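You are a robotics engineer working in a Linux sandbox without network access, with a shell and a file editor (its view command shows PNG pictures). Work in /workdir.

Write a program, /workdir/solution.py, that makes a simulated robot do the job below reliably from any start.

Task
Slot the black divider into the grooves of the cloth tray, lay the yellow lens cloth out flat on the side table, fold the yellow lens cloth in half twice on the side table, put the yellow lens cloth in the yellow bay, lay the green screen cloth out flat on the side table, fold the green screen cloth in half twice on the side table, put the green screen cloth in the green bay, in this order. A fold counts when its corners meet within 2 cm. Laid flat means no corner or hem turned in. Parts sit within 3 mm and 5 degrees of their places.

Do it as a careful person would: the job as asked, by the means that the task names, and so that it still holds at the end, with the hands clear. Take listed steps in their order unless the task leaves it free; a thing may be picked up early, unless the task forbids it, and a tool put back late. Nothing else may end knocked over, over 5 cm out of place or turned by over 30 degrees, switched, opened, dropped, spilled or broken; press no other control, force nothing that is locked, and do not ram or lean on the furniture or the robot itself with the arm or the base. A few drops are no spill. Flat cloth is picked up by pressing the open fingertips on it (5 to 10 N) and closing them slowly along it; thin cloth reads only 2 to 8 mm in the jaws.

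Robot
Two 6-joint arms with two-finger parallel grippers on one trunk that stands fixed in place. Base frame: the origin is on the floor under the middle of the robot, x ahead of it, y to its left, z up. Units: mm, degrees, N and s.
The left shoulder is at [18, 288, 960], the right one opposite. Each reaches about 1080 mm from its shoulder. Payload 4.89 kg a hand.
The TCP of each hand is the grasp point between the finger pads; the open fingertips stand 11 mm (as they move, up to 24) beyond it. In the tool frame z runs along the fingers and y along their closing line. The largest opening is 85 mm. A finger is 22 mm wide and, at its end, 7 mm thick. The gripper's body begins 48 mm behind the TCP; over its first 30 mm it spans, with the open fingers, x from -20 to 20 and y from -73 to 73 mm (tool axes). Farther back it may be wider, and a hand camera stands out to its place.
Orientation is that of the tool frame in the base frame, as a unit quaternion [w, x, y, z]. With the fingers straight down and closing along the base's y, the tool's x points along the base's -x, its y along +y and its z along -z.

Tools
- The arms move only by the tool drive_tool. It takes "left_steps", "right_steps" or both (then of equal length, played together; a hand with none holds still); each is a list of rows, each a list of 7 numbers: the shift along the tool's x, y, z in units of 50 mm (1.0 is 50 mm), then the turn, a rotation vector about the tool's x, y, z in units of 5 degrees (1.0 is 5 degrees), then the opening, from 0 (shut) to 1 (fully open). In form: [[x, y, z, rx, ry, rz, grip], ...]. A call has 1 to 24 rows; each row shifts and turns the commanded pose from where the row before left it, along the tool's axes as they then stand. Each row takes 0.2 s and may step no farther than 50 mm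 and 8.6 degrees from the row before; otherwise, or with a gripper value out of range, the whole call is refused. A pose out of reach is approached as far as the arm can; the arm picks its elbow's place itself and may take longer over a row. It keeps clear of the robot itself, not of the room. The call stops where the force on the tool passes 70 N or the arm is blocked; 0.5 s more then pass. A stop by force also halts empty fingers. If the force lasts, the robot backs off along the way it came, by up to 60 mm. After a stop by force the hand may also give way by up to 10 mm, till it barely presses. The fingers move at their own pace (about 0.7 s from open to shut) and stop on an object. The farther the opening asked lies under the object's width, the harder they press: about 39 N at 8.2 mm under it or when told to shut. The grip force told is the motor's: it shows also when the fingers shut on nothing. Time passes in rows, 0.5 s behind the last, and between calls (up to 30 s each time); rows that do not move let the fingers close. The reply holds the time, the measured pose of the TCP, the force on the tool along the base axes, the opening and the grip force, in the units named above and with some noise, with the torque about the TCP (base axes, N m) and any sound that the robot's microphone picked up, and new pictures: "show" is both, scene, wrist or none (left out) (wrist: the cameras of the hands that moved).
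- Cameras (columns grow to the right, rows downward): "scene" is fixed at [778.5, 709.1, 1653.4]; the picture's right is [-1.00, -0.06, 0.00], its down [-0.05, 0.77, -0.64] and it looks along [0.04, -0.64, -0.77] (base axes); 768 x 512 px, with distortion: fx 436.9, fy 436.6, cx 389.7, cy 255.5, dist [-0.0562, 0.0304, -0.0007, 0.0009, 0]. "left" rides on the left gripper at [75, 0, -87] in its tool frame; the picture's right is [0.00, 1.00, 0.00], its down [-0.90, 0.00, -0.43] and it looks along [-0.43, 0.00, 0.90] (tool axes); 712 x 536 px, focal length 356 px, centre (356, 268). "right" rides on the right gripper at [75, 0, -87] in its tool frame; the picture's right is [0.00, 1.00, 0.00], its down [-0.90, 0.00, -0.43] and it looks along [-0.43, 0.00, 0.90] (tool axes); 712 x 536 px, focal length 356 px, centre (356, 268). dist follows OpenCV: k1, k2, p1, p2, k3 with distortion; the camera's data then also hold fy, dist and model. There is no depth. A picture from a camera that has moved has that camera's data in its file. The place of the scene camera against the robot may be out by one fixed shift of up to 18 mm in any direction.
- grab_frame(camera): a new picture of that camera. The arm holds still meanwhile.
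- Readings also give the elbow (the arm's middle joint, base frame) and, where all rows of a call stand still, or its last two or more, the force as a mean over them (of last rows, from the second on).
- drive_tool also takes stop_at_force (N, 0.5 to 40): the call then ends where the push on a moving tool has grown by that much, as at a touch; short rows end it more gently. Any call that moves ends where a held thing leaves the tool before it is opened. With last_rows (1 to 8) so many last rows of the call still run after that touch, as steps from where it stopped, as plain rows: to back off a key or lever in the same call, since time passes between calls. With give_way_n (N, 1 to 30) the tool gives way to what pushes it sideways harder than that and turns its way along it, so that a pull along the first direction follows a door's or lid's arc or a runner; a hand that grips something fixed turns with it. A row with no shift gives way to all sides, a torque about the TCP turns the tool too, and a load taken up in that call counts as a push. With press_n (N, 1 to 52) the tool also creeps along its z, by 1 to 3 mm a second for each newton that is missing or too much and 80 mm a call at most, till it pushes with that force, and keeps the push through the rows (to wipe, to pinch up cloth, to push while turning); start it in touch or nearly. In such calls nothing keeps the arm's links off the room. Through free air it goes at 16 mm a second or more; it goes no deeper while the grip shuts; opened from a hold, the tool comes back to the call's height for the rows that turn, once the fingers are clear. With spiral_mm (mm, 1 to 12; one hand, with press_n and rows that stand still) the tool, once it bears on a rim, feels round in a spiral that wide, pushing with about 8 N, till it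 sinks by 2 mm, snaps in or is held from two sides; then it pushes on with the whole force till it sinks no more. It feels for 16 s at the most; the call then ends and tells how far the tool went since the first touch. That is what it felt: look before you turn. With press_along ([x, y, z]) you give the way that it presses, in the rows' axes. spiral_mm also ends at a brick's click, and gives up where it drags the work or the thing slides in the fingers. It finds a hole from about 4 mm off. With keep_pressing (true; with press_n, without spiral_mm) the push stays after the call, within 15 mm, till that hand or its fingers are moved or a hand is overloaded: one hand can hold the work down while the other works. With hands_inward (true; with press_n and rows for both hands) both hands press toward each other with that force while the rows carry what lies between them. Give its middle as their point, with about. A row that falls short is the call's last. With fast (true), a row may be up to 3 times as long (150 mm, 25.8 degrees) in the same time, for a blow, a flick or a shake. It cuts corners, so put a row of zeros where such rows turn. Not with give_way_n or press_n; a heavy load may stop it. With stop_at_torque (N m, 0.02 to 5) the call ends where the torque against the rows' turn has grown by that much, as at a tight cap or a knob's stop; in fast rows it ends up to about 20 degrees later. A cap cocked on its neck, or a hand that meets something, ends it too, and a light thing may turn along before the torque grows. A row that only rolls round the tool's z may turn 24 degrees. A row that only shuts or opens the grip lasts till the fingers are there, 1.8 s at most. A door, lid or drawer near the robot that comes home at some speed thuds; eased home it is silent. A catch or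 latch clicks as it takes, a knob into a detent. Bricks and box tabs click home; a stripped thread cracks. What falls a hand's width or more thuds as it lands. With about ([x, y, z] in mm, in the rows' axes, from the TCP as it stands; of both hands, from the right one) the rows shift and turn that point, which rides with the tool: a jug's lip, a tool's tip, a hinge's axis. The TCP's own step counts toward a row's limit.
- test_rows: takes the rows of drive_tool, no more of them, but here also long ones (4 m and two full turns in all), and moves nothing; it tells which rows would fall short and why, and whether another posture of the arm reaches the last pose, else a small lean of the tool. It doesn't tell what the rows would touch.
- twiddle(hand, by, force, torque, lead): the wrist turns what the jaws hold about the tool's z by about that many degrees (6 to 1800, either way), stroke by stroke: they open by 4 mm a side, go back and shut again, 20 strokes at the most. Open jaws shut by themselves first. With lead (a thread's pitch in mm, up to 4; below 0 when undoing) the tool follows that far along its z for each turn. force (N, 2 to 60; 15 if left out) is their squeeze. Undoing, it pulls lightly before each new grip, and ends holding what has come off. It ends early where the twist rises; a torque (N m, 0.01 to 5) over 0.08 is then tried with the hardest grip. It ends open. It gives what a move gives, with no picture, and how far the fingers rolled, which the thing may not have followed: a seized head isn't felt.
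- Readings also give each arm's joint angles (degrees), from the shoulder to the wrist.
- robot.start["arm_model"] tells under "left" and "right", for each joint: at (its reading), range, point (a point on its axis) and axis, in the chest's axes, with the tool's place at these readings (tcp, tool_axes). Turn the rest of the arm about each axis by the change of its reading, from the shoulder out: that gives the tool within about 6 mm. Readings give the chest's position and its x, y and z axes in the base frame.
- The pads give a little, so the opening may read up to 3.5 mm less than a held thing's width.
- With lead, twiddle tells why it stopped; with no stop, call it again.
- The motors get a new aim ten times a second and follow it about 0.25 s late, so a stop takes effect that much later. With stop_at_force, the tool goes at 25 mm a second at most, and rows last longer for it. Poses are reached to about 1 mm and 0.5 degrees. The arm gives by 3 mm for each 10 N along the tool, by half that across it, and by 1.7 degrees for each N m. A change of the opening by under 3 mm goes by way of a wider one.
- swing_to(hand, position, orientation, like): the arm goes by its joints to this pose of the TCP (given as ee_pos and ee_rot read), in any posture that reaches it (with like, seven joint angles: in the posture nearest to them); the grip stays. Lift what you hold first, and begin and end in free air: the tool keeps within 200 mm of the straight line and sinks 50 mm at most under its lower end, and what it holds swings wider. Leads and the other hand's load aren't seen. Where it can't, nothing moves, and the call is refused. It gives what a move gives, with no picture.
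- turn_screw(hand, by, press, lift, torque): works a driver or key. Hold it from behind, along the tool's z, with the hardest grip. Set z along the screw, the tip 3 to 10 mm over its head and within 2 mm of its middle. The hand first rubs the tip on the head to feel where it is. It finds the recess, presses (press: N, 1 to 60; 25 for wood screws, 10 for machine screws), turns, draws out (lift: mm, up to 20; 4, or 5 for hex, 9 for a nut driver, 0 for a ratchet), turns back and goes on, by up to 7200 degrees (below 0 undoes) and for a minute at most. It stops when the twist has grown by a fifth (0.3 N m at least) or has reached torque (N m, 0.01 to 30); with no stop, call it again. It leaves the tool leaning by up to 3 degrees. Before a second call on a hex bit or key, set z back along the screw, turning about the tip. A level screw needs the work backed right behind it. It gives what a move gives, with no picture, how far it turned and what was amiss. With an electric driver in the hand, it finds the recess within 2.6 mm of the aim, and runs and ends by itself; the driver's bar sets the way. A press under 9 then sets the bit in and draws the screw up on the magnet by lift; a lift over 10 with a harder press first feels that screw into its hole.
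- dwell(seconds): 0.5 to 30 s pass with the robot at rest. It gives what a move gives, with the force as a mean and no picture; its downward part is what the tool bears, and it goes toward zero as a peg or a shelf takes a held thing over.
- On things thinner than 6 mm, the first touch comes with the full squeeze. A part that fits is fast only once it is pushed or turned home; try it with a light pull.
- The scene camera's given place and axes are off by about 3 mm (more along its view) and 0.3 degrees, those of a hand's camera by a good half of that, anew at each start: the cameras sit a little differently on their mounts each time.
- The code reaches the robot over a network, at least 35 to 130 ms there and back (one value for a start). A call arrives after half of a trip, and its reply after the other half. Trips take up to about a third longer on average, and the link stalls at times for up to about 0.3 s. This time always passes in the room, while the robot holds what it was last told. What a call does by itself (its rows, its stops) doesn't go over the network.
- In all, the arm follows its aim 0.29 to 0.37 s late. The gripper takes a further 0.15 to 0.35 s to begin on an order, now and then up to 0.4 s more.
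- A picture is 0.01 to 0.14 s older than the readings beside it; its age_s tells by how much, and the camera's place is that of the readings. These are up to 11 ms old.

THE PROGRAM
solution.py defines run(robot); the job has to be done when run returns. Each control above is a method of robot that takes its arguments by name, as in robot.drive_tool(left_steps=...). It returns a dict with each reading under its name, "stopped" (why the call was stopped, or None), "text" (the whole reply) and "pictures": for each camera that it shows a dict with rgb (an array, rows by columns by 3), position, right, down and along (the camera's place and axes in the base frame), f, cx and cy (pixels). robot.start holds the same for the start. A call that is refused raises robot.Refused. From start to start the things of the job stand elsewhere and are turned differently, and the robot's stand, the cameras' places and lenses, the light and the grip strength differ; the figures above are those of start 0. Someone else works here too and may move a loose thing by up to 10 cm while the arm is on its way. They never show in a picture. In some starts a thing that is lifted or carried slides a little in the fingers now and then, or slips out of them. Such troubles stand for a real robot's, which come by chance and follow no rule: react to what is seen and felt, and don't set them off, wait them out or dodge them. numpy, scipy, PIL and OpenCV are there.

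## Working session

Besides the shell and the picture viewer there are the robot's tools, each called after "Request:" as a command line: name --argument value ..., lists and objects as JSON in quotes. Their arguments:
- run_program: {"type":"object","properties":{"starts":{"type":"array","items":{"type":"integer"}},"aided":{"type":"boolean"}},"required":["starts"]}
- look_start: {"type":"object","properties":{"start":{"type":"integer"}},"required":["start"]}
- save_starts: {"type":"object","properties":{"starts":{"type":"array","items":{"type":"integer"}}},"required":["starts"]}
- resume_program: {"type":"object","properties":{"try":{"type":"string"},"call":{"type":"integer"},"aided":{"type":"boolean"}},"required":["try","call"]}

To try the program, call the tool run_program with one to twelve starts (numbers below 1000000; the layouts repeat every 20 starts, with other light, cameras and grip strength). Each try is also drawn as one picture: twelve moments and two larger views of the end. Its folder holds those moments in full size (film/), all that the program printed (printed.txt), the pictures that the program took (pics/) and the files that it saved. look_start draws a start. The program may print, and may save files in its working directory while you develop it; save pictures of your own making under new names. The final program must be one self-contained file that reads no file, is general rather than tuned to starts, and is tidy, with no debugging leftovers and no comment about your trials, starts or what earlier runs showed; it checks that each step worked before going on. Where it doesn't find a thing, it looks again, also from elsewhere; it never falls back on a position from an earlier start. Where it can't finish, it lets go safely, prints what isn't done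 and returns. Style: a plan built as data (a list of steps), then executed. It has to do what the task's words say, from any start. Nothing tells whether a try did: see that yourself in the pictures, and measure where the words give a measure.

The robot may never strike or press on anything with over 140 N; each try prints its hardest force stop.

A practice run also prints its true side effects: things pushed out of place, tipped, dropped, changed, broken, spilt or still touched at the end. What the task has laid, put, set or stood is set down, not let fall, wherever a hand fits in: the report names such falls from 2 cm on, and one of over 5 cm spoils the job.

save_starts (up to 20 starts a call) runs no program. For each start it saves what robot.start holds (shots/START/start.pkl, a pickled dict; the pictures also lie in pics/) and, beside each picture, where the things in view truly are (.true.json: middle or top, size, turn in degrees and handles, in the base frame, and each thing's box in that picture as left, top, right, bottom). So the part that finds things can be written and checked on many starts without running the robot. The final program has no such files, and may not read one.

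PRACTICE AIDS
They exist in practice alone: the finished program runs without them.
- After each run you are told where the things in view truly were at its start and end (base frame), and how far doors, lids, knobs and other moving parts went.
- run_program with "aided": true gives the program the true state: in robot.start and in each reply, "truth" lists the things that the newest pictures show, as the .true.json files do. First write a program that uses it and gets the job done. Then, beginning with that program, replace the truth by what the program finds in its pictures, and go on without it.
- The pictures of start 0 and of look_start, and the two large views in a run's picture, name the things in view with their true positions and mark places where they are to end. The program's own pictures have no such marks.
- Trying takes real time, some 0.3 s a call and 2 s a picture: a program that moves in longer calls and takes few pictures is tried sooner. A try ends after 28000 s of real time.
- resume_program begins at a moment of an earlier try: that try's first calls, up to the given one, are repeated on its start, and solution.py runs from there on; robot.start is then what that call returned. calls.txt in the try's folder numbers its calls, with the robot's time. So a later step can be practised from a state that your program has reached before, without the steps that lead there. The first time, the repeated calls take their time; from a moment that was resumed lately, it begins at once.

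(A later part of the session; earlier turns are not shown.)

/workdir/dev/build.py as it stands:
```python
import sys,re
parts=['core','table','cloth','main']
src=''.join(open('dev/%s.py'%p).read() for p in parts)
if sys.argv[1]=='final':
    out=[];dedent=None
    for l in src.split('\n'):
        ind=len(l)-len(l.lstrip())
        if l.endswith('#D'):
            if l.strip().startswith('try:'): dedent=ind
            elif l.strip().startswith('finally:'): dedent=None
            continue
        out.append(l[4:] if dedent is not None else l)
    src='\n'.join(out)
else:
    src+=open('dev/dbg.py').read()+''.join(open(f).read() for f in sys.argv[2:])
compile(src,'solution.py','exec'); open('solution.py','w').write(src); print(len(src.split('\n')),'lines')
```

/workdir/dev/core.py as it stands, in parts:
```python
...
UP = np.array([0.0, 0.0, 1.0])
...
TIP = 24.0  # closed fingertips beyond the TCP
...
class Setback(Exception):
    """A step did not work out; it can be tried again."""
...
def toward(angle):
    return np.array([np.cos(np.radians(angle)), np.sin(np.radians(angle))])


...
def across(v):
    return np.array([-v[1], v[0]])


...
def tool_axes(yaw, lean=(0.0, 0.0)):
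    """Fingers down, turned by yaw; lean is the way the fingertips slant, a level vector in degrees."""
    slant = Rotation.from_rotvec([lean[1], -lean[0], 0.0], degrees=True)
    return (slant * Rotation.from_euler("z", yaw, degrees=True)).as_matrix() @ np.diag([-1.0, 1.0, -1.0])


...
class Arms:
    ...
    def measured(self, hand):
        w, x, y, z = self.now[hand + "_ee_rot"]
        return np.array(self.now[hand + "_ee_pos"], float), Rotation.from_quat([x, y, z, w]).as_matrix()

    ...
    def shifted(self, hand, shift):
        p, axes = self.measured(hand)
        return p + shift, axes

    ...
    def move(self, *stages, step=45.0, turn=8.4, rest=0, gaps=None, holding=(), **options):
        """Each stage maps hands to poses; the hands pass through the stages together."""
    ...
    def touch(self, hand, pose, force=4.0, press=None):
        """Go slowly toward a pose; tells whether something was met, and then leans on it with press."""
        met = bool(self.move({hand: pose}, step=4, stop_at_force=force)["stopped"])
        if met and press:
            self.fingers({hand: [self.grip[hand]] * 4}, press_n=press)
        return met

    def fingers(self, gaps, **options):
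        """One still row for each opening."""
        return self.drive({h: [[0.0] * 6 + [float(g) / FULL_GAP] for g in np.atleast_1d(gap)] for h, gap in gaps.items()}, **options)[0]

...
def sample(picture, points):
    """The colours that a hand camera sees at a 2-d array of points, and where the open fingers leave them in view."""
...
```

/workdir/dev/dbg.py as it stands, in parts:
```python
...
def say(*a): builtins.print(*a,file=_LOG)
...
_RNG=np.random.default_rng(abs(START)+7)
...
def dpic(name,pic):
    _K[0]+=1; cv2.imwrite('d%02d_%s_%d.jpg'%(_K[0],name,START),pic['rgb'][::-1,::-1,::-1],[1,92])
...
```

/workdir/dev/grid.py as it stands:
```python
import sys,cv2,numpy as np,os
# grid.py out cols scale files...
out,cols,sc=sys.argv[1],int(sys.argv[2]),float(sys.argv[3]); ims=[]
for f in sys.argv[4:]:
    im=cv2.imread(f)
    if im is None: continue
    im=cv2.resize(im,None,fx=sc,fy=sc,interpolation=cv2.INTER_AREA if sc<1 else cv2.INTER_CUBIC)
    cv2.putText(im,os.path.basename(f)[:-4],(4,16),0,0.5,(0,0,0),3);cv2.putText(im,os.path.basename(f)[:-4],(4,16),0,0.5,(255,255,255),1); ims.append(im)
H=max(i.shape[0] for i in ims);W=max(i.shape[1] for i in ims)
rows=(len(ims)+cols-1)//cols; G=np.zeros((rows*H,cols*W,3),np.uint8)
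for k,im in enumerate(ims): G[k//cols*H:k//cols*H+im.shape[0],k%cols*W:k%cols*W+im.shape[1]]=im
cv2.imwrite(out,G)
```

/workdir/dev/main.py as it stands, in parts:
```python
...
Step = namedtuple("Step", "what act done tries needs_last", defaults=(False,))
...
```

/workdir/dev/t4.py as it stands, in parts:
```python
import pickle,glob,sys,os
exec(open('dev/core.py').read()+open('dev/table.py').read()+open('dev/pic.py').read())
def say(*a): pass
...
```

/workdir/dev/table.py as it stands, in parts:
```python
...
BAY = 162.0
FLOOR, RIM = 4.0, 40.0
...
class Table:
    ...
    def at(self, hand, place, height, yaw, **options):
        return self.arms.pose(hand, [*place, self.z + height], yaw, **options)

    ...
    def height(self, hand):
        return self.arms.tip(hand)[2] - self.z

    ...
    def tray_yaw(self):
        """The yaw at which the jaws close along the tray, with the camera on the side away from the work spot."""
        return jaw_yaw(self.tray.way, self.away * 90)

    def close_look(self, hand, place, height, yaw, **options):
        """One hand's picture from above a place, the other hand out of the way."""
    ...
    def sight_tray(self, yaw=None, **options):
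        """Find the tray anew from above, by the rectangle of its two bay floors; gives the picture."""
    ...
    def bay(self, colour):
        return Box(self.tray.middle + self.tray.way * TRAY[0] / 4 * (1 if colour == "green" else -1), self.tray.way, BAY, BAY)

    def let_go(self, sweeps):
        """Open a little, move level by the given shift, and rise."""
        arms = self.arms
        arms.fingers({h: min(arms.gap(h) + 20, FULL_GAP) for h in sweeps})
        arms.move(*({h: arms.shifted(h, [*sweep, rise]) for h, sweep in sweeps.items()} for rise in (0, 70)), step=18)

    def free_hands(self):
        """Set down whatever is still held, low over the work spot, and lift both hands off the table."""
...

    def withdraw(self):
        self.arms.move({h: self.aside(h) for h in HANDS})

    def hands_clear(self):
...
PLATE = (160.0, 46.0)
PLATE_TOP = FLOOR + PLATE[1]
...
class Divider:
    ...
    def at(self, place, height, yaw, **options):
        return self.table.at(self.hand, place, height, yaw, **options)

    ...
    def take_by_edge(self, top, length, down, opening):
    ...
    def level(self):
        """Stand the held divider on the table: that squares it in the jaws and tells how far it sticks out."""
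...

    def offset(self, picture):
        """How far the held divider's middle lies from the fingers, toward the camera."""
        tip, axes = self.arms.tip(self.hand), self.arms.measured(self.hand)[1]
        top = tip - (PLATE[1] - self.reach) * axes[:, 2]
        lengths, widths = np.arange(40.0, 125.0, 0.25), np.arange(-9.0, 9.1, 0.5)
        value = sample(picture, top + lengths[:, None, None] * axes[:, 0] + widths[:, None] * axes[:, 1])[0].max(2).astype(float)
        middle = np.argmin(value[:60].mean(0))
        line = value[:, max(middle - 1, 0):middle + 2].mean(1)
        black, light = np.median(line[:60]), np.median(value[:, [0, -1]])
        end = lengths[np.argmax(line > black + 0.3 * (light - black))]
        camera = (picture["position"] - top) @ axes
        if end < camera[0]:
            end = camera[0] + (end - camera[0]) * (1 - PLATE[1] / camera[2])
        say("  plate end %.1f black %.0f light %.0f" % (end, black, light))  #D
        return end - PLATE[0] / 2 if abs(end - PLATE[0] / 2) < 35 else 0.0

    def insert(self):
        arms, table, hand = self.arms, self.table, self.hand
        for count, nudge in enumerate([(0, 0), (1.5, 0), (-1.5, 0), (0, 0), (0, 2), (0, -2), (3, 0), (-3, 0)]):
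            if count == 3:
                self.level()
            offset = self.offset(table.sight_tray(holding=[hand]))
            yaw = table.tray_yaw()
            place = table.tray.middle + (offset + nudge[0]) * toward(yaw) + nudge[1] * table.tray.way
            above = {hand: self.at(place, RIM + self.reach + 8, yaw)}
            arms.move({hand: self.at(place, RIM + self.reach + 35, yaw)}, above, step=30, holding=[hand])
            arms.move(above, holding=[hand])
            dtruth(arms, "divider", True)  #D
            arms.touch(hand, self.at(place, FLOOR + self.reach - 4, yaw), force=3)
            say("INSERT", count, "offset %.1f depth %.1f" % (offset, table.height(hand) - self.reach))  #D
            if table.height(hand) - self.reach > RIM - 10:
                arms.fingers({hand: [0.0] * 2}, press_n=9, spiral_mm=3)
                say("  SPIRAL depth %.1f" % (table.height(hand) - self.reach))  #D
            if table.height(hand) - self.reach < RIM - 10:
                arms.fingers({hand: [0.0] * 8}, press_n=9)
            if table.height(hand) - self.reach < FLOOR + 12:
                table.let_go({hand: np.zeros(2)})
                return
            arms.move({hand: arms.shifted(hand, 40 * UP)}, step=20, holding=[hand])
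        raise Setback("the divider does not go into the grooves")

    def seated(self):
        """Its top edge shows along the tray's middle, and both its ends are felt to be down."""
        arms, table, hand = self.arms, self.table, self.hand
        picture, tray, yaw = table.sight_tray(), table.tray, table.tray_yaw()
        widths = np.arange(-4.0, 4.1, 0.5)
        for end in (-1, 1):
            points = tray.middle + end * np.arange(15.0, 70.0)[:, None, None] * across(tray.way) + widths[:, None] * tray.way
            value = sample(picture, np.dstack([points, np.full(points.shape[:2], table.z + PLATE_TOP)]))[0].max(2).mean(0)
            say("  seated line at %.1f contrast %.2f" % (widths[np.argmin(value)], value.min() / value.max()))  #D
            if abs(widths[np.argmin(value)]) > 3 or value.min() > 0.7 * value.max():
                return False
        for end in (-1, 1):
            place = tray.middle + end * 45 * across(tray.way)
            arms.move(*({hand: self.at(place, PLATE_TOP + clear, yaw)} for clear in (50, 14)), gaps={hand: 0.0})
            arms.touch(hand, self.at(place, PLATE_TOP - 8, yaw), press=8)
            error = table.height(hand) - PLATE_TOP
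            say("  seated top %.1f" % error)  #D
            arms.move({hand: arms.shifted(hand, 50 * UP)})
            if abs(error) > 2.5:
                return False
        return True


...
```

View /tmp/a.png

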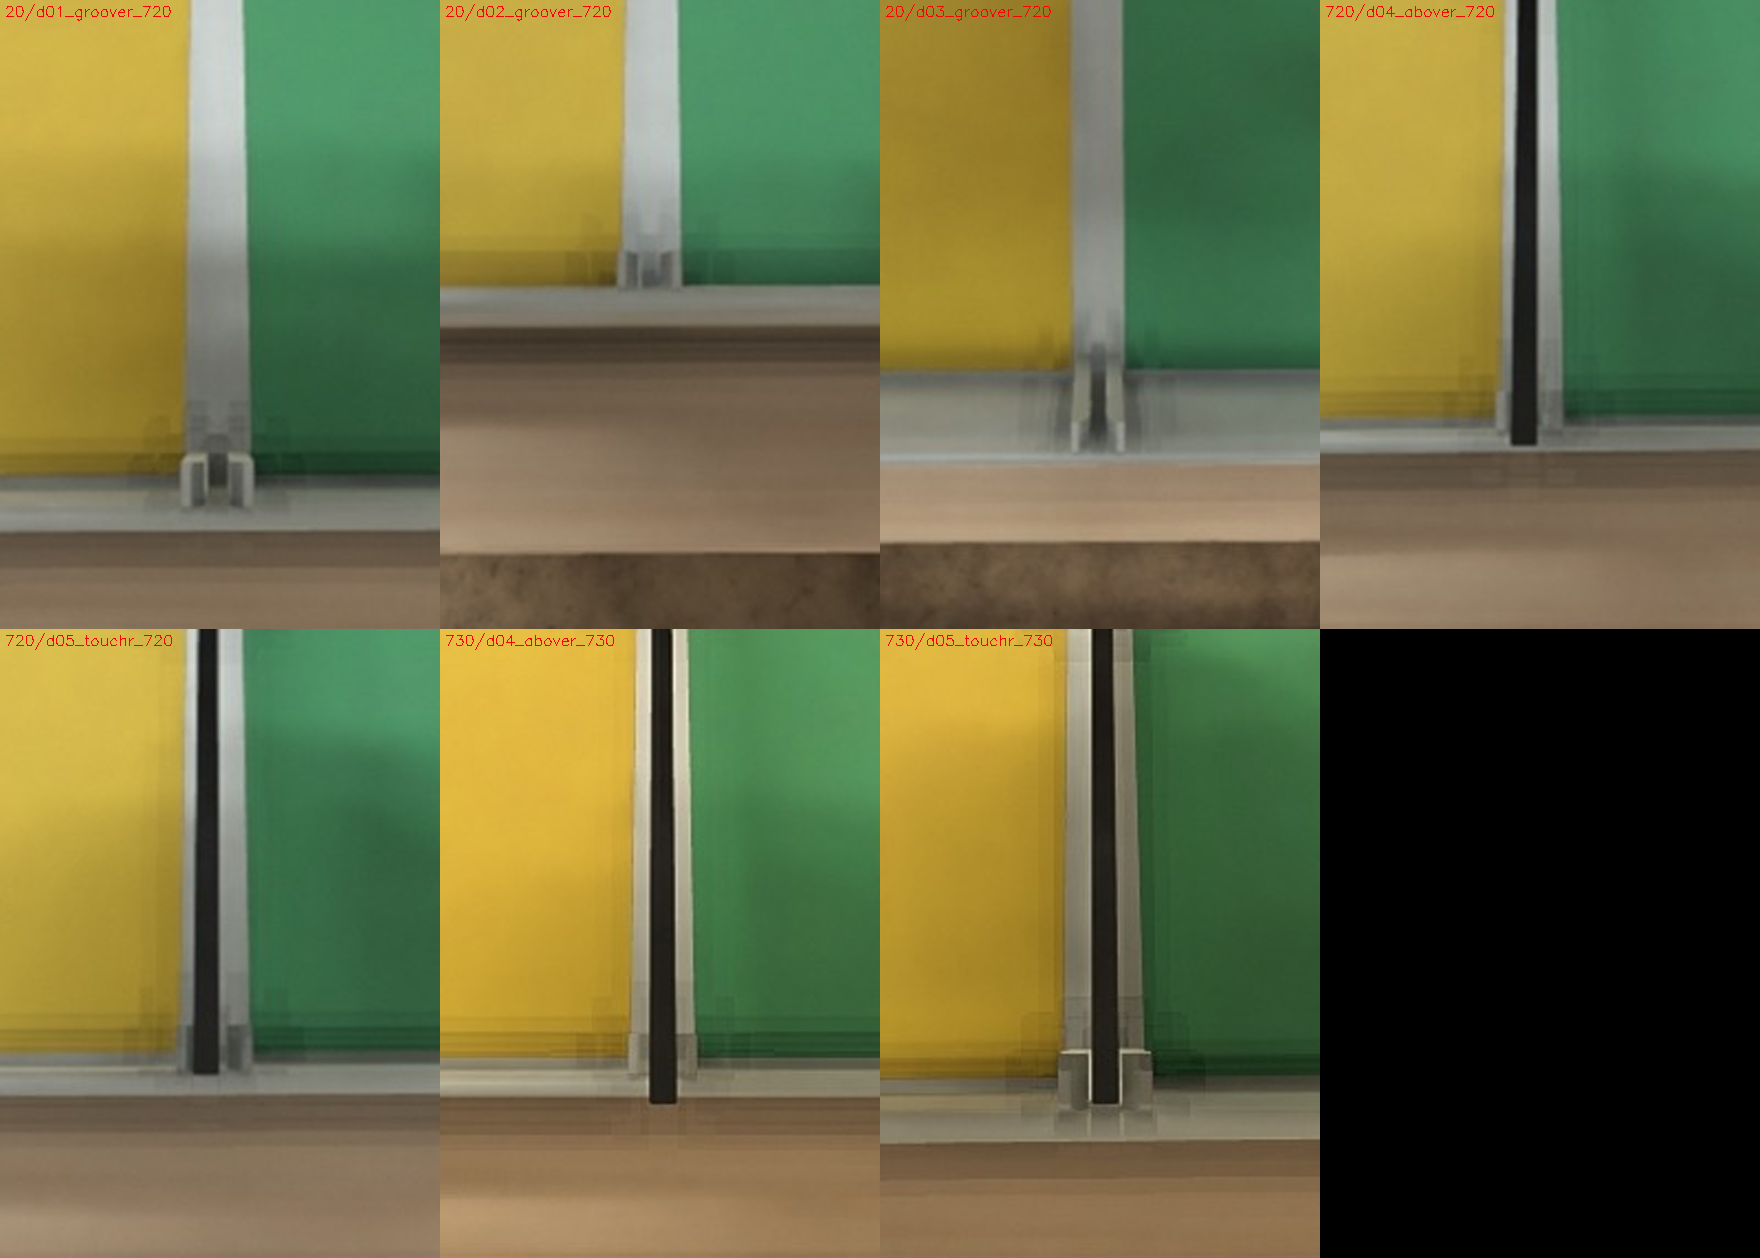

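```bash
cd /workdir; cp dev/table.py dev/old/table_018.py; cp dev/cloth.py dev/old/cloth_018.py; python - <<'E'
import re
s=open('dev/table.py').read()
a=s.index('    def insert(self):'); b=s.index('    def seated(self):')
s=s[:a]+'''    def by_corner(self, offset, out, height, tilt):
        """The pose that has the divider's lower corner on the camera's side so far from the tray's middle, that end tilted down."""
        table, yaw = self.table, self.table.tray_yaw()
        axes = tool_axes(yaw, tilt * toward(yaw))
        corner = np.append(table.tray.middle - out * toward(yaw), table.z + height)
        return corner - axes @ [offset + PLATE[0] / 2, 0.0, self.reach + TIP], axes

    def insert(self):
        """One corner goes into its groove first and up to the wall; that leaves the other corner all the play there is."""
        arms, table, hand, tilt = self.arms, self.table, self.hand, 4.5
        for nudge in (0, -2, 2, 0, -4):
            pose = partial(self.by_corner, self.offset(table.sight_tray(holding=[hand])))
            clear, flush = BAY / 2 - 3 + nudge, BAY / 2 + 3 + nudge
            arms.move(*({hand: pose(clear, RIM + above, tilt)} for above in (30, 6)), step=30, holding=[hand])
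            if not arms.touch(hand, pose(clear, RIM - 8, tilt), force=2.5):
                arms.move({hand: pose(flush, RIM - 8, tilt)}, step=2, holding=[hand])
                say("  flush", arms.now["right_force"])  #D
                if not arms.move({hand: pose(flush, RIM - 9, 0)}, {hand: pose(flush - 1, FLOOR - 3, 0)}, step=4, turn=1.2,
                                 stop_at_force=3)["stopped"] or table.height(hand) - self.reach < RIM - 12:
                    say("  first %.1f" % (table.height(hand) - self.reach))  #D
                    arms.fingers({hand: [0.0] * 8}, press_n=9)
            say("INSERT", nudge, "depth %.1f" % (table.height(hand) - self.reach))  #D
            if table.height(hand) - self.reach < FLOOR + 4:
                table.let_go({hand: np.zeros(2)})
                return
            arms.move({hand: arms.shifted(hand, 60 * UP)}, step=20, holding=[hand])
            self.level()
        raise Setback("the divider does not go into the grooves")

'''+s[b:]
s=s.replace('''            arms.move(*({hand: self.at(place, PLATE_TOP + clear, yaw)} for clear in (50, 14)), gaps={hand: 0.0})
''','''            arms.move(*({hand: self.at(place, PLATE_TOP + clear, yaw)} for clear in (55, 32)), gaps={hand: 0.0})
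''')
s=s.replace('''    def withdraw(self):
        self.arms.move''','''    def withdraw(self):
        self.free_hands()
        self.arms.move''')
open('dev/table.py','w').write(s)
E
cat > dev/x17.py <<'E'
LIMIT=1200
def dplan(job,table):
    div=job[1].act.__self__
    def again():
        hand='right'; yaw=table.tray_yaw(); arms=table.arms
        table.sight_tray()
        s=_RNG.uniform(-6,6); say('AGAIN %.1f'%s)
        w=across(table.tray.way)
        div.take_by_edge(np.append(table.tray.middle+s*w,table.z+PLATE_TOP),np.append(w,0),-UP,34.0)
        div.insert()
    return job[:2]+[Step('again',again,div.seated,1)]*2
E
python dev/build.py dev dev/x17.py
```

```text
1473 lines
```

Request:
run_program --starts '[720,730,702,708,712,715,717,706]'

```text
start 720: the program ran to its end; ended at 204 s after 95 calls; force stops 0; side effects: none; picture: runs/020_start720/film.png
truly, at the start (base frame, mm): black divider middle [698.0, -177.0, 767.0], turned -90.0 degrees; yellow lens cloth middle [875.0, 17.0, 759.0]; side table top [860.0, -35.0, 740.0], turned 0.0 degrees; yellow bay top [734.0, -455.0, 744.0], turned -90.0 degrees; green screen cloth middle [827.0, -300.0, 757.0]; green bay top [905.0, -455.0, 744.0], turned -90.0 degrees; divider stand middle [698.0, -176.0, 747.0], turned -90.0 degrees; cloth tray middle [820.0, -455.0, 760.0], turned -90.0 degrees
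truly, at the end (base frame, mm): black divider middle [818.0, -471.0, 767.0], turned -90.0 degrees; yellow lens cloth middle [875.0, 17.0, 759.0]; side table top [860.0, -35.0, 740.0], turned 0.0 degrees; yellow bay top [733.0, -470.0, 744.0], turned -90.0 degrees; green screen cloth middle [827.0, -300.0, 757.0]; green bay top [904.0, -471.0, 744.0], turned -90.0 degrees; cloth tray middle [819.0, -471.0, 760.0], turned -90.0 degrees; divider stand middle [698.0, -176.0, 747.0], turned -90.0 degrees; microfibre cloth middle [861.0, 271.0, 743.0]
All steps are done and checked.

start 730: the program ran to its end; ended at 217 s after 100 calls; force stops 0; side effects: none; picture: runs/020_start730/film.png
truly, at the start (base frame, mm): black divider middle [709.0, -214.0, 767.0], turned -89.0 degrees; yellow lens cloth middle [875.0, 17.0, 759.0]; side table top [860.0, -35.0, 740.0], turned 0.0 degrees; yellow bay top [734.0, -455.0, 744.0], turned -90.0 degrees; green screen cloth middle [827.0, -300.0, 757.0]; green bay top [905.0, -455.0, 744.0], turned -90.0 degrees
truly, at the end (base frame, mm): black divider middle [817.0, -474.0, 767.0], turned -90.0 degrees; yellow lens cloth middle [875.0, 17.0, 759.0]; side table top [860.0, -35.0, 740.0], turned 0.0 degrees; yellow bay top [732.0, -473.0, 744.0], turned -90.0 degrees; green screen cloth middle [827.0, -300.0, 757.0]; green bay top [903.0, -474.0, 744.0], turned -90.0 degrees; divider stand middle [709.0, -213.0, 747.0], turned -89.0 degrees; cloth tray middle [817.0, -474.0, 760.0], turned -90.0 degrees; microfibre cloth middle [861.0, 271.0, 743.0]
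All steps are done and checked.

start 702: the program ran to its end; ended at 152 s after 73 calls; force stops 0; side effects: none; picture: runs/020_start702/film.png
truly, at the start (base frame, mm): black divider middle [659.0, -268.0, 767.0], turned -87.0 degrees; yellow lens cloth middle [875.0, 17.0, 759.0]; side table top [860.0, -35.0, 740.0], turned 0.0 degrees; yellow bay top [734.0, -455.0, 744.0], turned -90.0 degrees; green screen cloth middle [827.0, -300.0, 757.0]; green bay top [905.0, -455.0, 744.0], turned -90.0 degrees; cloth tray middle [820.0, -455.0, 760.0], turned -90.0 degrees; divider stand middle [659.0, -267.0, 747.0], turned -87.0 degrees
truly, at the end (base frame, mm): black divider middle [823.0, -465.0, 767.0], turned -90.0 degrees; yellow lens cloth middle [875.0, 17.0, 759.0]; side table top [860.0, -35.0, 740.0], turned 0.0 degrees; yellow bay top [737.0, -465.0, 744.0], turned -90.0 degrees; green screen cloth middle [827.0, -300.0, 757.0]; green bay top [908.0, -464.0, 744.0], turned -90.0 degrees; divider stand middle [659.0, -267.0, 747.0], turned -87.0 degrees; cloth tray middle [822.0, -465.0, 760.0], turned -90.0 degrees; microfibre cloth middle [861.0, 271.0, 743.0]
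All steps are done and checked.

start 708: the program ran to its end; ended at 187 s after 88 calls; force stops 0; side effects: none; picture: runs/020_start708/film.png
truly, at the start (base frame, mm): black divider middle [708.0, -196.0, 767.0], turned -113.0 degrees; yellow lens cloth middle [875.0, 17.0, 759.0]; side table top [860.0, -35.0, 740.0], turned 0.0 degrees; yellow bay top [734.0, -455.0, 744.0], turned -90.0 degrees; green screen cloth middle [827.0, -300.0, 757.0]; green bay top [905.0, -455.0, 744.0], turned -90.0 degrees; cloth tray middle [820.0, -455.0, 760.0], turned -90.0 degrees; divider stand middle [708.0, -195.0, 747.0], turned -113.0 degrees
truly, at the end (base frame, mm): black divider middle [822.0, -470.0, 767.0], turned -90.0 degrees; yellow lens cloth middle [875.0, 17.0, 759.0]; side table top [860.0, -35.0, 740.0], turned 0.0 degrees; yellow bay top [737.0, -469.0, 744.0], turned -90.0 degrees; green screen cloth middle [827.0, -300.0, 757.0]; green bay top [908.0, -470.0, 744.0], turned -90.0 degrees; cloth tray middle [823.0, -469.0, 760.0], turned -90.0 degrees; divider stand middle [711.0, -196.0, 747.0], turned -113.0 degrees; microfibre cloth middle [861.0, 271.0, 743.0]
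All steps are done and checked.

start 712: the program ran to its end; ended at 171 s after 80 calls; force stops 0; side effects: none; picture: runs/020_start712/film.png
truly, at the start (base frame, mm): black divider middle [698.0, -210.0, 767.0], turned -109.0 degrees; yellow lens cloth middle [875.0, 17.0, 759.0]; side table top [860.0, -35.0, 740.0], turned 0.0 degrees; yellow bay top [734.0, -455.0, 744.0], turned -90.0 degrees; green screen cloth middle [827.0, -300.0, 757.0]; green bay top [905.0, -455.0, 744.0], turned -90.0 degrees; divider stand middle [699.0, -209.0, 747.0], turned -109.0 degrees; cloth tray middle [820.0, -455.0, 760.0], turned -90.0 degrees
truly, at the end (base frame, mm): black divider middle [820.0, -466.0, 767.0], turned -90.0 degrees; yellow lens cloth middle [875.0, 17.0, 759.0]; side table top [860.0, -35.0, 740.0], turned 0.0 degrees; yellow bay top [734.0, -466.0, 744.0], turned -90.0 degrees; green screen cloth middle [827.0, -300.0, 757.0]; green bay top [905.0, -466.0, 744.0], turned -90.0 degrees; divider stand middle [699.0, -209.0, 747.0], turned -109.0 degrees; cloth tray middle [820.0, -466.0, 760.0], turned -90.0 degrees; microfibre cloth middle [861.0, 271.0, 743.0]
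All steps are done and checked.

start 715: the program ran to its end; ended at 201 s after 97 calls; force stops 0; side effects: none; picture: runs/020_start715/film.png
truly, at the start (base frame, mm): black divider middle [736.0, -168.0, 767.0], turned -88.0 degrees; yellow lens cloth middle [875.0, 17.0, 759.0]; side table top [860.0, -35.0, 740.0], turned 0.0 degrees; yellow bay top [734.0, -455.0, 744.0], turned -90.0 degrees; green screen cloth middle [827.0, -300.0, 757.0]; green bay top [905.0, -455.0, 744.0], turned -90.0 degrees; cloth tray middle [820.0, -455.0, 760.0], turned -90.0 degrees; divider stand middle [736.0, -167.0, 747.0], turned -88.0 degrees
truly, at the end (base frame, mm): black divider middle [825.0, -472.0, 767.0], turned -89.0 degrees; yellow lens cloth middle [875.0, 17.0, 759.0]; side table top [860.0, -35.0, 740.0], turned 0.0 degrees; yellow bay top [739.0, -472.0, 744.0], turned -89.0 degrees; green screen cloth middle [827.0, -300.0, 757.0]; green bay top [910.0, -470.0, 744.0], turned -89.0 degrees; cloth tray middle [825.0, -471.0, 760.0], turned -89.0 degrees; microfibre cloth middle [861.0, 271.0, 743.0]; divider stand middle [739.0, -167.0, 747.0], turned -88.0 degrees
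All steps are done and checked.

start 717: the program ran to its end; ended at 191 s after 87 calls; force stops 0; side effects: none; picture: runs/020_start717/film.png
truly, at the start (base frame, mm): black divider middle [648.0, -209.0, 767.0], turned -90.0 degrees; yellow lens cloth middle [875.0, 17.0, 759.0]; side table top [860.0, -35.0, 740.0], turned 0.0 degrees; yellow bay top [734.0, -455.0, 744.0], turned -90.0 degrees; green screen cloth middle [827.0, -300.0, 757.0]; green bay top [905.0, -455.0, 744.0], turned -90.0 degrees; divider stand middle [647.0, -208.0, 747.0], turned -90.0 degrees; cloth tray middle [820.0, -455.0, 760.0], turned -90.0 degrees
truly, at the end (base frame, mm): black divider middle [816.0, -469.0, 767.0], turned -91.0 degrees; yellow lens cloth middle [875.0, 17.0, 759.0]; side table top [860.0, -35.0, 740.0], turned 0.0 degrees; yellow bay top [730.0, -467.0, 744.0], turned -91.0 degrees; green screen cloth middle [827.0, -300.0, 757.0]; green bay top [901.0, -469.0, 744.0], turned -91.0 degrees; divider stand middle [647.0, -208.0, 747.0], turned -90.0 degrees; cloth tray middle [816.0, -468.0, 760.0], turned -91.0 degrees; microfibre cloth middle [861.0, 271.0, 743.0]
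All steps are done and checked.

start 706: the program ran to its end; ended at 209 s after 92 calls; force stops 0; side effects: none; picture: runs/020_start706/film.png
truly, at the start (base frame, mm): black divider middle [679.0, -207.0, 767.0], turned -89.0 degrees; yellow lens cloth middle [875.0, 17.0, 759.0]; side table top [860.0, -35.0, 740.0], turned 0.0 degrees; yellow bay top [734.0, -455.0, 744.0], turned -90.0 degrees; green screen cloth middle [827.0, -300.0, 757.0]; green bay top [905.0, -455.0, 744.0], turned -90.0 degrees; divider stand middle [679.0, -205.0, 747.0], turned -89.0 degrees; cloth tray middle [820.0, -455.0, 760.0], turned -90.0 degrees
truly, at the end (base frame, mm): black divider middle [662.0, -56.0, 749.0], turned -95.0 degrees; yellow lens cloth middle [875.0, 17.0, 759.0]; side table top [860.0, -35.0, 740.0], turned 0.0 degrees; yellow bay top [734.0, -457.0, 744.0], turned -90.0 degrees; green screen cloth middle [827.0, -300.0, 757.0]; green bay top [905.0, -457.0, 744.0], turned -90.0 degrees; divider stand middle [679.0, -205.0, 747.0], turned -90.0 degrees; cloth tray middle [820.0, -457.0, 760.0], turned -90.0 degrees; microfibre cloth middle [861.0, 271.0, 743.0]
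Not done: again; again
```

```bash
cd /workdir; for d in runs/020_*; do echo -n "${d##*start} "; grep -E "INSERT|LEVEL|first|flush|AGAIN|SETBACK|plate end" $d/log.txt | tr '\n' ' ' | sed -E 's/INSERT/I/g; s/depth/d/g; s/plate end/\n    e/g; s/black/b/g; s/light/l/g; s/  +/ /g'; echo; done; grep -n "" runs/020_start706/log.txt | sed -n '20,70p' | cut -c1-170
```

```text
702  
 e 78.5 b 104 l 133 flush [-0.8, 3.7, 1.8] first 7.3 I 0 d 7.2 AGAIN 2.1 SETBACK the grip was lost AGAIN 1.2 
 e 81.8 b 68 l 122 flush [0.0, 3.3, 0.1] first 3.2 I 0 d 3.1 
706  
 e 49.7 b 90 l 144 I 0 d 47.6 LEVEL reach 27.4 
 e 79.8 b 96 l 150 flush [0.3, 2.6, 1.4] first 3.9 I -2 d 3.8 AGAIN -1.7 
 e 74.0 b 89 l 162 I 0 d 41.5 LEVEL reach 22.0 
 e 39.7 b 93 l 132 I -2 d 40.6 LEVEL reach 27.9 
 e 61.0 b 87 l 147 I 2 d 44.8 LEVEL reach 27.6 
 e 61.7 b 72 l 139 I 0 d 45.0 LEVEL reach 32.9 
 e 54.8 b 89 l 151 I -4 d 45.2 LEVEL reach 33.0 SETBACK the divider does not go into the grooves 
708  
 e 79.0 b 87 l 142 I 0 d 45.4 LEVEL reach 24.1 
 e 78.8 b 33 l 140 flush [-0.1, 2.9, 1.1] first 4.1 I -2 d 4.0 AGAIN -2.8 
 e 76.2 b 58 l 145 flush [-0.2, 3.1, 1.1] first 5.6 I 0 d 3.1 AGAIN -4.2 
 e 76.0 b 35 l 146 flush [-0.6, 3.1, 0.0] first 25.9 I 0 d 4.6 
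712  
 e 79.5 b 57 l 121 flush [-0.2, 2.7, 0.4] first 4.6 I 0 d 4.2 AGAIN 3.0 
 e 83.8 b 64 l 116 flush [0.5, 3.8, 1.7] first 4.0 I 0 d 4.0 AGAIN -0.9 
 e 80.0 b 84 l 130 flush [-0.5, 4.2, 1.6] first 19.9 I 0 d 3.6 
715  
 e 42.6 b 87 l 152 flush [-2.1, 3.9, 0.9] first 3.9 I 0 d 3.8 AGAIN -0.4 
 e 39.6 b 86 l 154 flush [-1.2, 3.2, 0.9] first 3.8 I 0 d 3.7 AGAIN 4.8 
 e 58.3 b 72 l 155 I 0 d 43.9 LEVEL reach 25.7 
 e 85.5 b 33 l 161 flush [0.1, 3.6, 1.2] I -2 d 35.0 LEVEL reach 25.7 
 e 85.5 b 94 l 153 flush [-0.9, 2.8, 0.7] first 12.7 I 2 d 4.0 
717  
 e 78.5 b 99 l 149 flush [0.4, 4.1, 1.4] first 4.6 I 0 d 4.5 AGAIN -4.9 
 e 74.8 b 43 l 151 I 0 d 41.3 LEVEL reach 22.6 
 e 74.5 b 54 l 142 flush [1.4, 4.0, 0.0] first 6.6 I -2 d 6.5 AGAIN 4.5 
 e 83.8 b 56 l 142 flush [1.1, 1.7, 0.6] first 4.0 I 0 d 3.9 
720  
 e 77.0 b 29 l 118 I 0 d 39.4 LEVEL reach 24.3 
 e 77.0 b 39 l 128 flush [0.5, 3.2, 0.1] first 4.0 I -2 d 3.8 AGAIN -1.5 
 e 78.8 b 52 l 126 flush [0.3, 3.6, 1.5] first 5.5 I 0 d 5.4 AGAIN 4.0 
 e 83.8 b 32 l 132 I 0 d 42.8 LEVEL reach 22.9 
 e 83.5 b 35 l 138 flush [-0.5, 3.4, 0.6] first 18.0 I -2 d 3.9 
730  
 e 79.8 b 39 l 144 flush [-0.2, 4.3, 0.8] first 8.8 I 0 d 2.9 AGAIN -1.6 
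 e 78.8 b 37 l 137 flush [-0.4, 3.5, 1.0] I 0 d 30.3 LEVEL reach 31.0 
 e 79.0 b 81 l 147 flush [1.3, 3.3, -0.2] first 7.6 I -2 d 7.5 AGAIN -4.2 
 e 77.0 b 85 l 137 flush [-0.1, 2.5, 1.7] first 8.3 I 0 d 8.2 LEVEL reach 28.2 
 e 77.2 b 39 l 140 flush [1.5, 3.2, 1.5] first 4.0 I -2 d 3.9 
20:#12 t43 clk 35.7 R[5] [680, -205, 821] e1 F[0.4, 0.6, 0.0] g34.5
21:#13 t45 clk 38.0 R[8] [679, -207, 793] e2 F[0.6, 0.2, -0.2] g34.5
22:#14 t46 clk 39.5 R[1] [679, -207, 792] e1 F[1.0, -0.2, 0.0] g2.8
23:#15 t49 clk 41.3 R[6] [679, -206, 859] e1 F[0.0, -0.1, -0.8] g2.8
24:#16 t54 clk 43.8 R[9] [820, -430, 931] e2 F[-0.6, 0.4, -0.8] g2.8
25:  tray [ 819.5 -454. ] 0.00 [325. 156. 325. 156.]
26:  plate end 49.7 black 90 light 144
27:#17 t57 clk 45.6 R[5] [820, -485, 837] e1 F[-0.4, 0.4, 0.2] g2.8
28:#18 t59 clk 46.7 R[4] [820, -485, 836] e12 F[0.1, 0.6, 1.5] g2.8 STOP stopped in row 3 (right hand): the force on the tool changed by as muc
29:INSERT 0 depth 47.6
30:#19 t61 clk 48.2 R[4] [820, -485, 897] e1 F[0.1, -0.3, -0.2] g2.8
31:#20 t66 clk 52.5 R[18] [644, -57, 833] e2 F[-0.4, -0.4, 0.5] g2.8
32:#21 t70 clk 55.6 R[16] [644, -55, 792] e23 F[0.4, -0.2, 0.6] g2.8 STOP stopped in row 13 (right hand): the force on the tool changed by as mu
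33:#22 t72 clk 57.0 R[4] [644, -54, 792] e22 F[-0.3, -0.3, 12.0] g2.8
34:LEVEL reach 27.4
35:#23 t75 clk 58.5 R[4] [644, -56, 856] e6 F[0.0, -0.4, -0.9] g2.8
36:#24 t81 clk 61.6 R[12] [821, -427, 928] e2 F[0.3, -1.5, -0.1] g2.8
37:  tray [ 819.6 -454. ] 0.00 [325.1 156.  324.5 156. ]
38:  plate end 79.8 black 96 light 150
39:#25 t83 clk 63.4 R[5] [820, -454, 843] e1 F[-0.6, 0.2, -0.8] g2.8
40:#26 t85 clk 64.8 R[4] [819, -454, 830] e1 F[0.1, -0.3, -0.2] g2.8
41:#27 t88 clk 66.3 R[4] [820, -459, 830] e1 F[0.3, 2.6, 1.4] g2.8
42:  flush [0.3, 2.6, 1.4]
43:#28 t93 clk 69.5 R[12] [820, -457, 795] e3 F[-0.2, 0.3, 0.2] g2.8 STOP stopped in row 12 (right hand): the force on the tool changed by as mu
44:  first 3.9
45:#29 t96 clk 71.8 R[8] [820, -457, 795] e3 F[0.5, 1.2, 7.3] g2.8
46:INSERT -2 depth 3.8
47:#30 t98 clk 73.5 R[1] [820, -457, 795] e3 F[0.6, 0.0, -0.4] g22.8
48:#31 t100 clk 75.3 R[6] [820, -457, 861] e4 F[0.3, 0.2, -0.3] g22.8
49:#32 t103 clk 77.4 R[4] [820, -427, 929] e2 F[0.6, 0.9, -0.1] g85.1
50:  tray [ 819.5 -455.8] -0.14 [325.  156.4 325.  154.9]
51:  seated line at 1.0 contrast 0.21
52:  seated line at 1.5 contrast 0.30
53:#33 t105 clk 79.2 R[5] [819, -502, 846] e2 F[0.1, -0.2, -0.5] g0.1
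54:#34 t108 clk 81.8 R[10] [821, -500, 814] e8 F[0.2, -1.0, 0.7] g0.1 STOP stopped in row 10 (right hand): the force on the tool changed by as mu
55:#35 t110 clk 83.3 R[4] [821, -500, 813] e7 F[0.4, 1.4, 7.9] g0.1
56:  seated top -0.7
57:#36 t112 clk 84.6 R[3] [819, -500, 859] e4 F[-0.1, 0.1, 0.2] g0.1
58:#37 t114 clk 86.2 R[5] [820, -410, 847] e1 F[0.3, 0.1, 0.3] g0.1
59:#38 t117 clk 89.0 R[11] [821, -412, 814] e8 F[0.0, -0.1, 1.7] g0.1 STOP stopped in row 11 (right hand): the force on the tool changed by as mu
60:#39 t120 clk 90.4 R[4] [821, -412, 814] e8 F[-1.0, -0.6, 8.4] g0.1
61:  seated top -0.5
62:#40 t121 clk 91.7 R[3] [820, -412, 858] e5 F[-0.5, -0.3, -0.6] g0.1
63:STEP again 0 clk 92
64:#41 t124 clk 93.2 R[4] [821, -429, 928] e3 F[-0.7, 0.0, 0.9] g85.2
65:  tray [ 819.8 -455.8] -0.12 [324.  156.3 325.  154.9]
66:AGAIN -1.7
67:#42 t126 clk 94.9 R[5] [819, -458, 824] e2 F[0.2, -0.4, 0.2] g33.4
68:#43 t129 clk 97.4 R[9] [819, -459, 790] e2 F[-0.3, -0.2, 0.3] g33.4
69:#44 t130 clk 99.1 R[1] [819, -459, 790] e2 F[1.7, 0.0, 0.0] g2.9
70:#45 t133 clk 100.9 R[6] [821, -457, 860] e1 F[0.4, 0.5, -1.3] g2.9
```

```bash
cd /workdir; python - <<'E'
s=open('dev/table.py').read()
a=s.index('    def offset(self, picture):'); b=s.index('    def by_corner(')
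s=s[:a]+'''    def offset(self):
        """How far the held divider's middle lies from the fingers, toward the camera; its end is seen against a bay's floor."""
        table, yaw = self.table, self.table.tray_yaw()
        picture = table.close_look(self.hand, table.bay("yellow").middle + 75 * toward(yaw), RIM + self.reach + 25, yaw, holding=[self.hand])
        dpic("offset", picture)  #D
        tip, axes = self.arms.tip(self.hand), self.arms.measured(self.hand)[1]
        top = tip - (PLATE[1] - self.reach) * axes[:, 2]
        lengths, widths = np.arange(45.0, 105.0, 0.25), np.arange(-9.0, 9.1, 0.5)
        rgb = sample(picture, top + lengths[:, None, None] * axes[:, 0] + widths[:, None] * axes[:, 1])[0].astype(float)
        yellow = rgb[..., 0] - rgb[..., 2]
        covered = (yellow < np.median(yellow) / 2).sum(1) > 2
        end, camera = lengths[0] + 0.25 * covered.sum(), (picture["position"] - top) @ axes
        if end < camera[0]:
            end = camera[0] + (end - camera[0]) * (1 - PLATE[1] / camera[2])
        say("  plate end %.1f" % end)  #D
        return end - PLATE[0] / 2

'''+s[b:]
s=s.replace('''        for nudge in (0, -2, 2, 0, -4):
            pose = partial(self.by_corner, self.offset(table.sight_tray(holding=[hand])))
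            clear, flush = BAY / 2 - 3 + nudge, BAY / 2 + 3 + nudge
''','''        for nudge in (0, -2, 2, 0, -4):
            table.sight_tray(holding=[hand])
            pose = partial(self.by_corner, self.offset())
            clear, flush = BAY / 2 - 4.5 + nudge, BAY / 2 + 1.5 + nudge
''')
s=s.replace("self.reach < FLOOR + 4:","self.reach < FLOOR + 6:")
open('dev/table.py','w').write(s)
E
python dev/build.py dev dev/x17.py
```

```text
1475 lines
```

Request:
run_program --starts '[720,730,715,717,706,708,803,809]'

```text
start 720: the program ran to its end; ended at 850 s after 373 calls; force stops 0; side effects: none; picture: runs/021_start720/film.png
truly, at the start (base frame, mm): black divider middle [698.0, -177.0, 767.0], turned -90.0 degrees; yellow lens cloth middle [875.0, 17.0, 759.0]; side table top [860.0, -35.0, 740.0], turned 0.0 degrees; yellow bay top [734.0, -455.0, 744.0], turned -90.0 degrees; green screen cloth middle [827.0, -300.0, 757.0]; green bay top [905.0, -455.0, 744.0], turned -90.0 degrees; divider stand middle [698.0, -176.0, 747.0], turned -90.0 degrees; cloth tray middle [820.0, -455.0, 760.0], turned -90.0 degrees
truly, at the end (base frame, mm): black divider middle [739.0, -148.0, 763.0], turned -90.0 degrees; yellow lens cloth middle [875.0, 17.0, 759.0]; side table top [860.0, -35.0, 740.0], turned 0.0 degrees; yellow bay top [735.0, -455.0, 744.0], turned -90.0 degrees; green screen cloth middle [827.0, -300.0, 757.0]; green bay top [906.0, -455.0, 744.0], turned -90.0 degrees; cloth tray middle [820.0, -455.0, 760.0], turned -90.0 degrees; divider stand middle [698.0, -176.0, 747.0], turned -90.0 degrees; microfibre cloth middle [861.0, 271.0, 743.0]
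Not done: slot the divider into the tray; again; again

start 730: the program ran to its end; ended at 824 s after 359 calls; force stops 0; side effects: none; picture: runs/021_start730/film.png
truly, at the start (base frame, mm): black divider middle [709.0, -214.0, 767.0], turned -89.0 degrees; yellow lens cloth middle [875.0, 17.0, 759.0]; side table top [860.0, -35.0, 740.0], turned 0.0 degrees; yellow bay top [734.0, -455.0, 744.0], turned -90.0 degrees; green screen cloth middle [827.0, -300.0, 757.0]; green bay top [905.0, -455.0, 744.0], turned -90.0 degrees
truly, at the end (base frame, mm): black divider middle [736.0, -137.0, 763.0], turned -90.0 degrees; yellow lens cloth middle [875.0, 17.0, 759.0]; side table top [860.0, -35.0, 740.0], turned 0.0 degrees; yellow bay top [735.0, -455.0, 744.0], turned -90.0 degrees; green screen cloth middle [827.0, -300.0, 757.0]; green bay top [906.0, -455.0, 744.0], turned -90.0 degrees; divider stand middle [709.0, -213.0, 747.0], turned -89.0 degrees; cloth tray middle [820.0, -455.0, 760.0], turned -90.0 degrees; microfibre cloth middle [861.0, 271.0, 743.0]
Not done: slot the divider into the tray; again; again

start 715: the program ran to its end; ended at 386 s after 176 calls; force stops 0; side effects: none; picture: runs/021_start715/film.png
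truly, at the start (base frame, mm): black divider middle [736.0, -168.0, 767.0], turned -88.0 degrees; yellow lens cloth middle [875.0, 17.0, 759.0]; side table top [860.0, -35.0, 740.0], turned 0.0 degrees; yellow bay top [734.0, -455.0, 744.0], turned -90.0 degrees; green screen cloth middle [827.0, -300.0, 757.0]; green bay top [905.0, -455.0, 744.0], turned -90.0 degrees; cloth tray middle [820.0, -455.0, 760.0], turned -90.0 degrees; divider stand middle [736.0, -167.0, 747.0], turned -88.0 degrees
truly, at the end (base frame, mm): black divider middle [730.0, -60.0, 741.0], turned -108.0 degrees; yellow lens cloth middle [876.0, 19.0, 759.0]; side table top [860.0, -35.0, 740.0], turned 0.0 degrees; yellow bay top [735.0, -455.0, 744.0], turned -90.0 degrees; green screen cloth middle [833.0, -301.0, 752.0]; green bay top [906.0, -455.0, 744.0], turned -90.0 degrees; cloth tray middle [820.0, -455.0, 760.0], turned -90.0 degrees; microfibre cloth middle [861.0, 271.0, 743.0]; divider stand middle [678.0, -79.0, 747.0], turned -108.0 degrees
Not done: slot the divider into the tray; again; again

start 717: the program ran to its end; ended at 905 s after 398 calls; force stops 0; side effects: none; picture: runs/021_start717/film.png
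truly, at the start (base frame, mm): black divider middle [648.0, -209.0, 767.0], turned -90.0 degrees; yellow lens cloth middle [875.0, 17.0, 759.0]; side table top [860.0, -35.0, 740.0], turned 0.0 degrees; yellow bay top [734.0, -455.0, 744.0], turned -90.0 degrees; green screen cloth middle [827.0, -300.0, 757.0]; green bay top [905.0, -455.0, 744.0], turned -90.0 degrees; divider stand middle [647.0, -208.0, 747.0], turned -90.0 degrees; cloth tray middle [820.0, -455.0, 760.0], turned -90.0 degrees
truly, at the end (base frame, mm): black divider middle [819.0, -437.0, 787.0], turned -89.0 degrees; yellow lens cloth middle [875.0, 17.0, 759.0]; side table top [860.0, -35.0, 740.0], turned 0.0 degrees; yellow bay top [734.0, -456.0, 744.0], turned -90.0 degrees; green screen cloth middle [827.0, -300.0, 757.0]; green bay top [905.0, -456.0, 744.0], turned -90.0 degrees; divider stand middle [645.0, -208.0, 747.0], turned -90.0 degrees; cloth tray middle [820.0, -456.0, 760.0], turned -90.0 degrees; microfibre cloth middle [861.0, 271.0, 743.0]
Not done: slot the divider into the tray; again; again

start 706: the program ran to its end; ended at 706 s after 325 calls; force stops 0; side effects: none; picture: runs/021_start706/film.png
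truly, at the start (base frame, mm): black divider middle [679.0, -207.0, 767.0], turned -89.0 degrees; yellow lens cloth middle [875.0, 17.0, 759.0]; side table top [860.0, -35.0, 740.0], turned 0.0 degrees; yellow bay top [734.0, -455.0, 744.0], turned -90.0 degrees; green screen cloth middle [827.0, -300.0, 757.0]; green bay top [905.0, -455.0, 744.0], turned -90.0 degrees; divider stand middle [679.0, -205.0, 747.0], turned -89.0 degrees; cloth tray middle [820.0, -455.0, 760.0], turned -90.0 degrees
truly, at the end (base frame, mm): black divider middle [720.0, -115.0, 741.0], turned -89.0 degrees; yellow lens cloth middle [878.0, 19.0, 757.0]; side table top [860.0, -35.0, 740.0], turned 0.0 degrees; yellow bay top [735.0, -455.0, 744.0], turned -90.0 degrees; green screen cloth middle [827.0, -300.0, 757.0]; green bay top [906.0, -455.0, 744.0], turned -90.0 degrees; divider stand middle [678.0, -205.0, 747.0], turned -89.0 degrees; cloth tray middle [820.0, -455.0, 760.0], turned -90.0 degrees; microfibre cloth middle [861.0, 271.0, 743.0]
Not done: slot the divider into the tray; again; again

start 708: the program ran to its end; ended at 847 s after 374 calls; force stops 0; side effects: none; picture: runs/021_start708/film.png
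truly, at the start (base frame, mm): black divider middle [708.0, -196.0, 767.0], turned -113.0 degrees; yellow lens cloth middle [875.0, 17.0, 759.0]; side table top [860.0, -35.0, 740.0], turned 0.0 degrees; yellow bay top [734.0, -455.0, 744.0], turned -90.0 degrees; green screen cloth middle [827.0, -300.0, 757.0]; green bay top [905.0, -455.0, 744.0], turned -90.0 degrees; cloth tray middle [820.0, -455.0, 760.0], turned -90.0 degrees; divider stand middle [708.0, -195.0, 747.0], turned -113.0 degrees
truly, at the end (base frame, mm): black divider middle [739.0, -135.0, 777.0], turned -90.0 degrees; yellow lens cloth middle [875.0, 17.0, 759.0]; side table top [860.0, -35.0, 740.0], turned 0.0 degrees; yellow bay top [735.0, -455.0, 744.0], turned -90.0 degrees; green screen cloth middle [827.0, -300.0, 757.0]; green bay top [906.0, -455.0, 744.0], turned -90.0 degrees; cloth tray middle [820.0, -455.0, 760.0], turned -90.0 degrees; divider stand middle [713.0, -197.0, 747.0], turned -113.0 degrees; microfibre cloth middle [861.0, 271.0, 743.0]
Not done: slot the divider into the tray; again; again

start 803: the program ran to its end; ended at 830 s after 373 calls; force stops 0; side effects: none; picture: runs/021_start803/film.png
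truly, at the start (base frame, mm): black divider middle [667.0, -257.0, 767.0], turned -94.0 degrees; yellow lens cloth middle [875.0, 17.0, 759.0]; side table top [860.0, -35.0, 740.0], turned 0.0 degrees; yellow bay top [734.0, -455.0, 744.0], turned -90.0 degrees; green screen cloth middle [827.0, -300.0, 757.0]; green bay top [905.0, -455.0, 744.0], turned -90.0 degrees; cloth tray middle [820.0, -455.0, 760.0], turned -90.0 degrees; divider stand middle [667.0, -256.0, 747.0], turned -94.0 degrees; microfibre cloth middle [861.0, 271.0, 743.0]
truly, at the end (base frame, mm): black divider middle [740.0, -146.0, 763.0], turned -90.0 degrees; yellow lens cloth middle [875.0, 17.0, 759.0]; side table top [860.0, -35.0, 740.0], turned 0.0 degrees; yellow bay top [735.0, -455.0, 744.0], turned -90.0 degrees; green screen cloth middle [827.0, -300.0, 757.0]; green bay top [906.0, -455.0, 744.0], turned -90.0 degrees; divider stand middle [667.0, -256.0, 747.0], turned -94.0 degrees; cloth tray middle [820.0, -455.0, 760.0], turned -90.0 degrees; microfibre cloth middle [861.0, 271.0, 743.0]
Not done: slot the divider into the tray; again; again

start 809: the program ran to its end; ended at 812 s after 373 calls; force stops 0; side effects: none; picture: runs/021_start809/film.png
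truly, at the start (base frame, mm): black divider middle [724.0, -210.0, 767.0], turned -92.0 degrees; yellow lens cloth middle [875.0, 17.0, 759.0]; side table top [860.0, -35.0, 740.0], turned 0.0 degrees; yellow bay top [734.0, -455.0, 744.0], turned -90.0 degrees; green screen cloth middle [827.0, -300.0, 757.0]; green bay top [905.0, -455.0, 744.0], turned -90.0 degrees; cloth tray middle [820.0, -455.0, 760.0], turned -90.0 degrees; divider stand middle [724.0, -209.0, 747.0], turned -92.0 degrees
truly, at the end (base frame, mm): black divider middle [739.0, -138.0, 777.0], turned -90.0 degrees; yellow lens cloth middle [875.0, 17.0, 759.0]; side table top [860.0, -35.0, 740.0], turned 0.0 degrees; yellow bay top [735.0, -455.0, 744.0], turned -90.0 degrees; green screen cloth middle [827.0, -300.0, 757.0]; green bay top [906.0, -455.0, 744.0], turned -90.0 degrees; cloth tray middle [820.0, -455.0, 760.0], turned -90.0 degrees; divider stand middle [725.0, -209.0, 747.0], turned -92.0 degrees; microfibre cloth middle [861.0, 271.0, 743.0]
Not done: slot the divider into the tray; again; again
```

```bash
cd /workdir; for d in runs/021_*; do echo -n "${d##*start} "; grep -E "INSERT|LEVEL|first|flush|AGAIN|SETBACK|plate end" $d/log.txt | head -9| tr '\n' ' ' | sed -E 's/INSERT/I/g; s/depth/d/g; s/plate end/e/g; s/  +/ /g'; echo; done; python dev/grid.py /tmp/a.png 3 0.6 runs/021_start7{20,30,06}/d01_offset*.jpg
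```

```text
706  e 91.2 flush [-0.3, -0.4, 0.5] I 0 d 38.4 LEVEL reach 26.7 SETBACK the grip was lost LEVEL reach 35.6 e 89.8 flush [0.3, 0.6, 0.1] I 0 d 36.1 
708  e 89.0 flush [1.1, 0.1, 0.0] I 0 d 36.3 LEVEL reach 23.3 e 89.2 flush [0.0, 0.0, -0.8] I -2 d 36.3 LEVEL reach 23.2 e 89.5 
715  e 88.8 flush [-0.4, 0.0, -0.3] I 0 d 36.4 LEVEL reach 23.4 SETBACK the grip was lost LEVEL reach 21.6 e 91.0 I 0 d 40.1 LEVEL reach 27.4 
717  e 91.2 flush [0.1, 0.3, -0.3] I 0 d 36.1 LEVEL reach 23.4 e 91.5 flush [0.0, -0.4, -0.1] I -2 d 35.8 LEVEL reach 23.1 e 91.5 
720  e 91.2 flush [0.8, 0.6, -0.4] I 0 d 36.2 LEVEL reach 23.0 e 91.2 flush [0.2, 0.4, -0.6] I -2 d 36.7 LEVEL reach 23.4 e 91.5 
730  e 93.0 flush [-0.8, -0.2, 0.1] I 0 d 37.8 LEVEL reach 25.6 e 92.5 I -2 d 39.8 LEVEL reach 30.8 e 91.8 flush [1.0, 0.0, 0.6] 
803  e 91.8 flush [-1.0, -0.8, 0.7] I 0 d 36.2 LEVEL reach 24.3 e 91.5 flush [-0.3, 0.0, -0.2] I -2 d 37.0 LEVEL reach 24.2 e 91.8 
809  e 91.5 flush [0.0, 0.4, 0.1] I 0 d 36.7 LEVEL reach 24.4 e 91.8 flush [-0.3, 0.6, 0.1] I -2 d 36.5 LEVEL reach 24.5 e 91.5 
```

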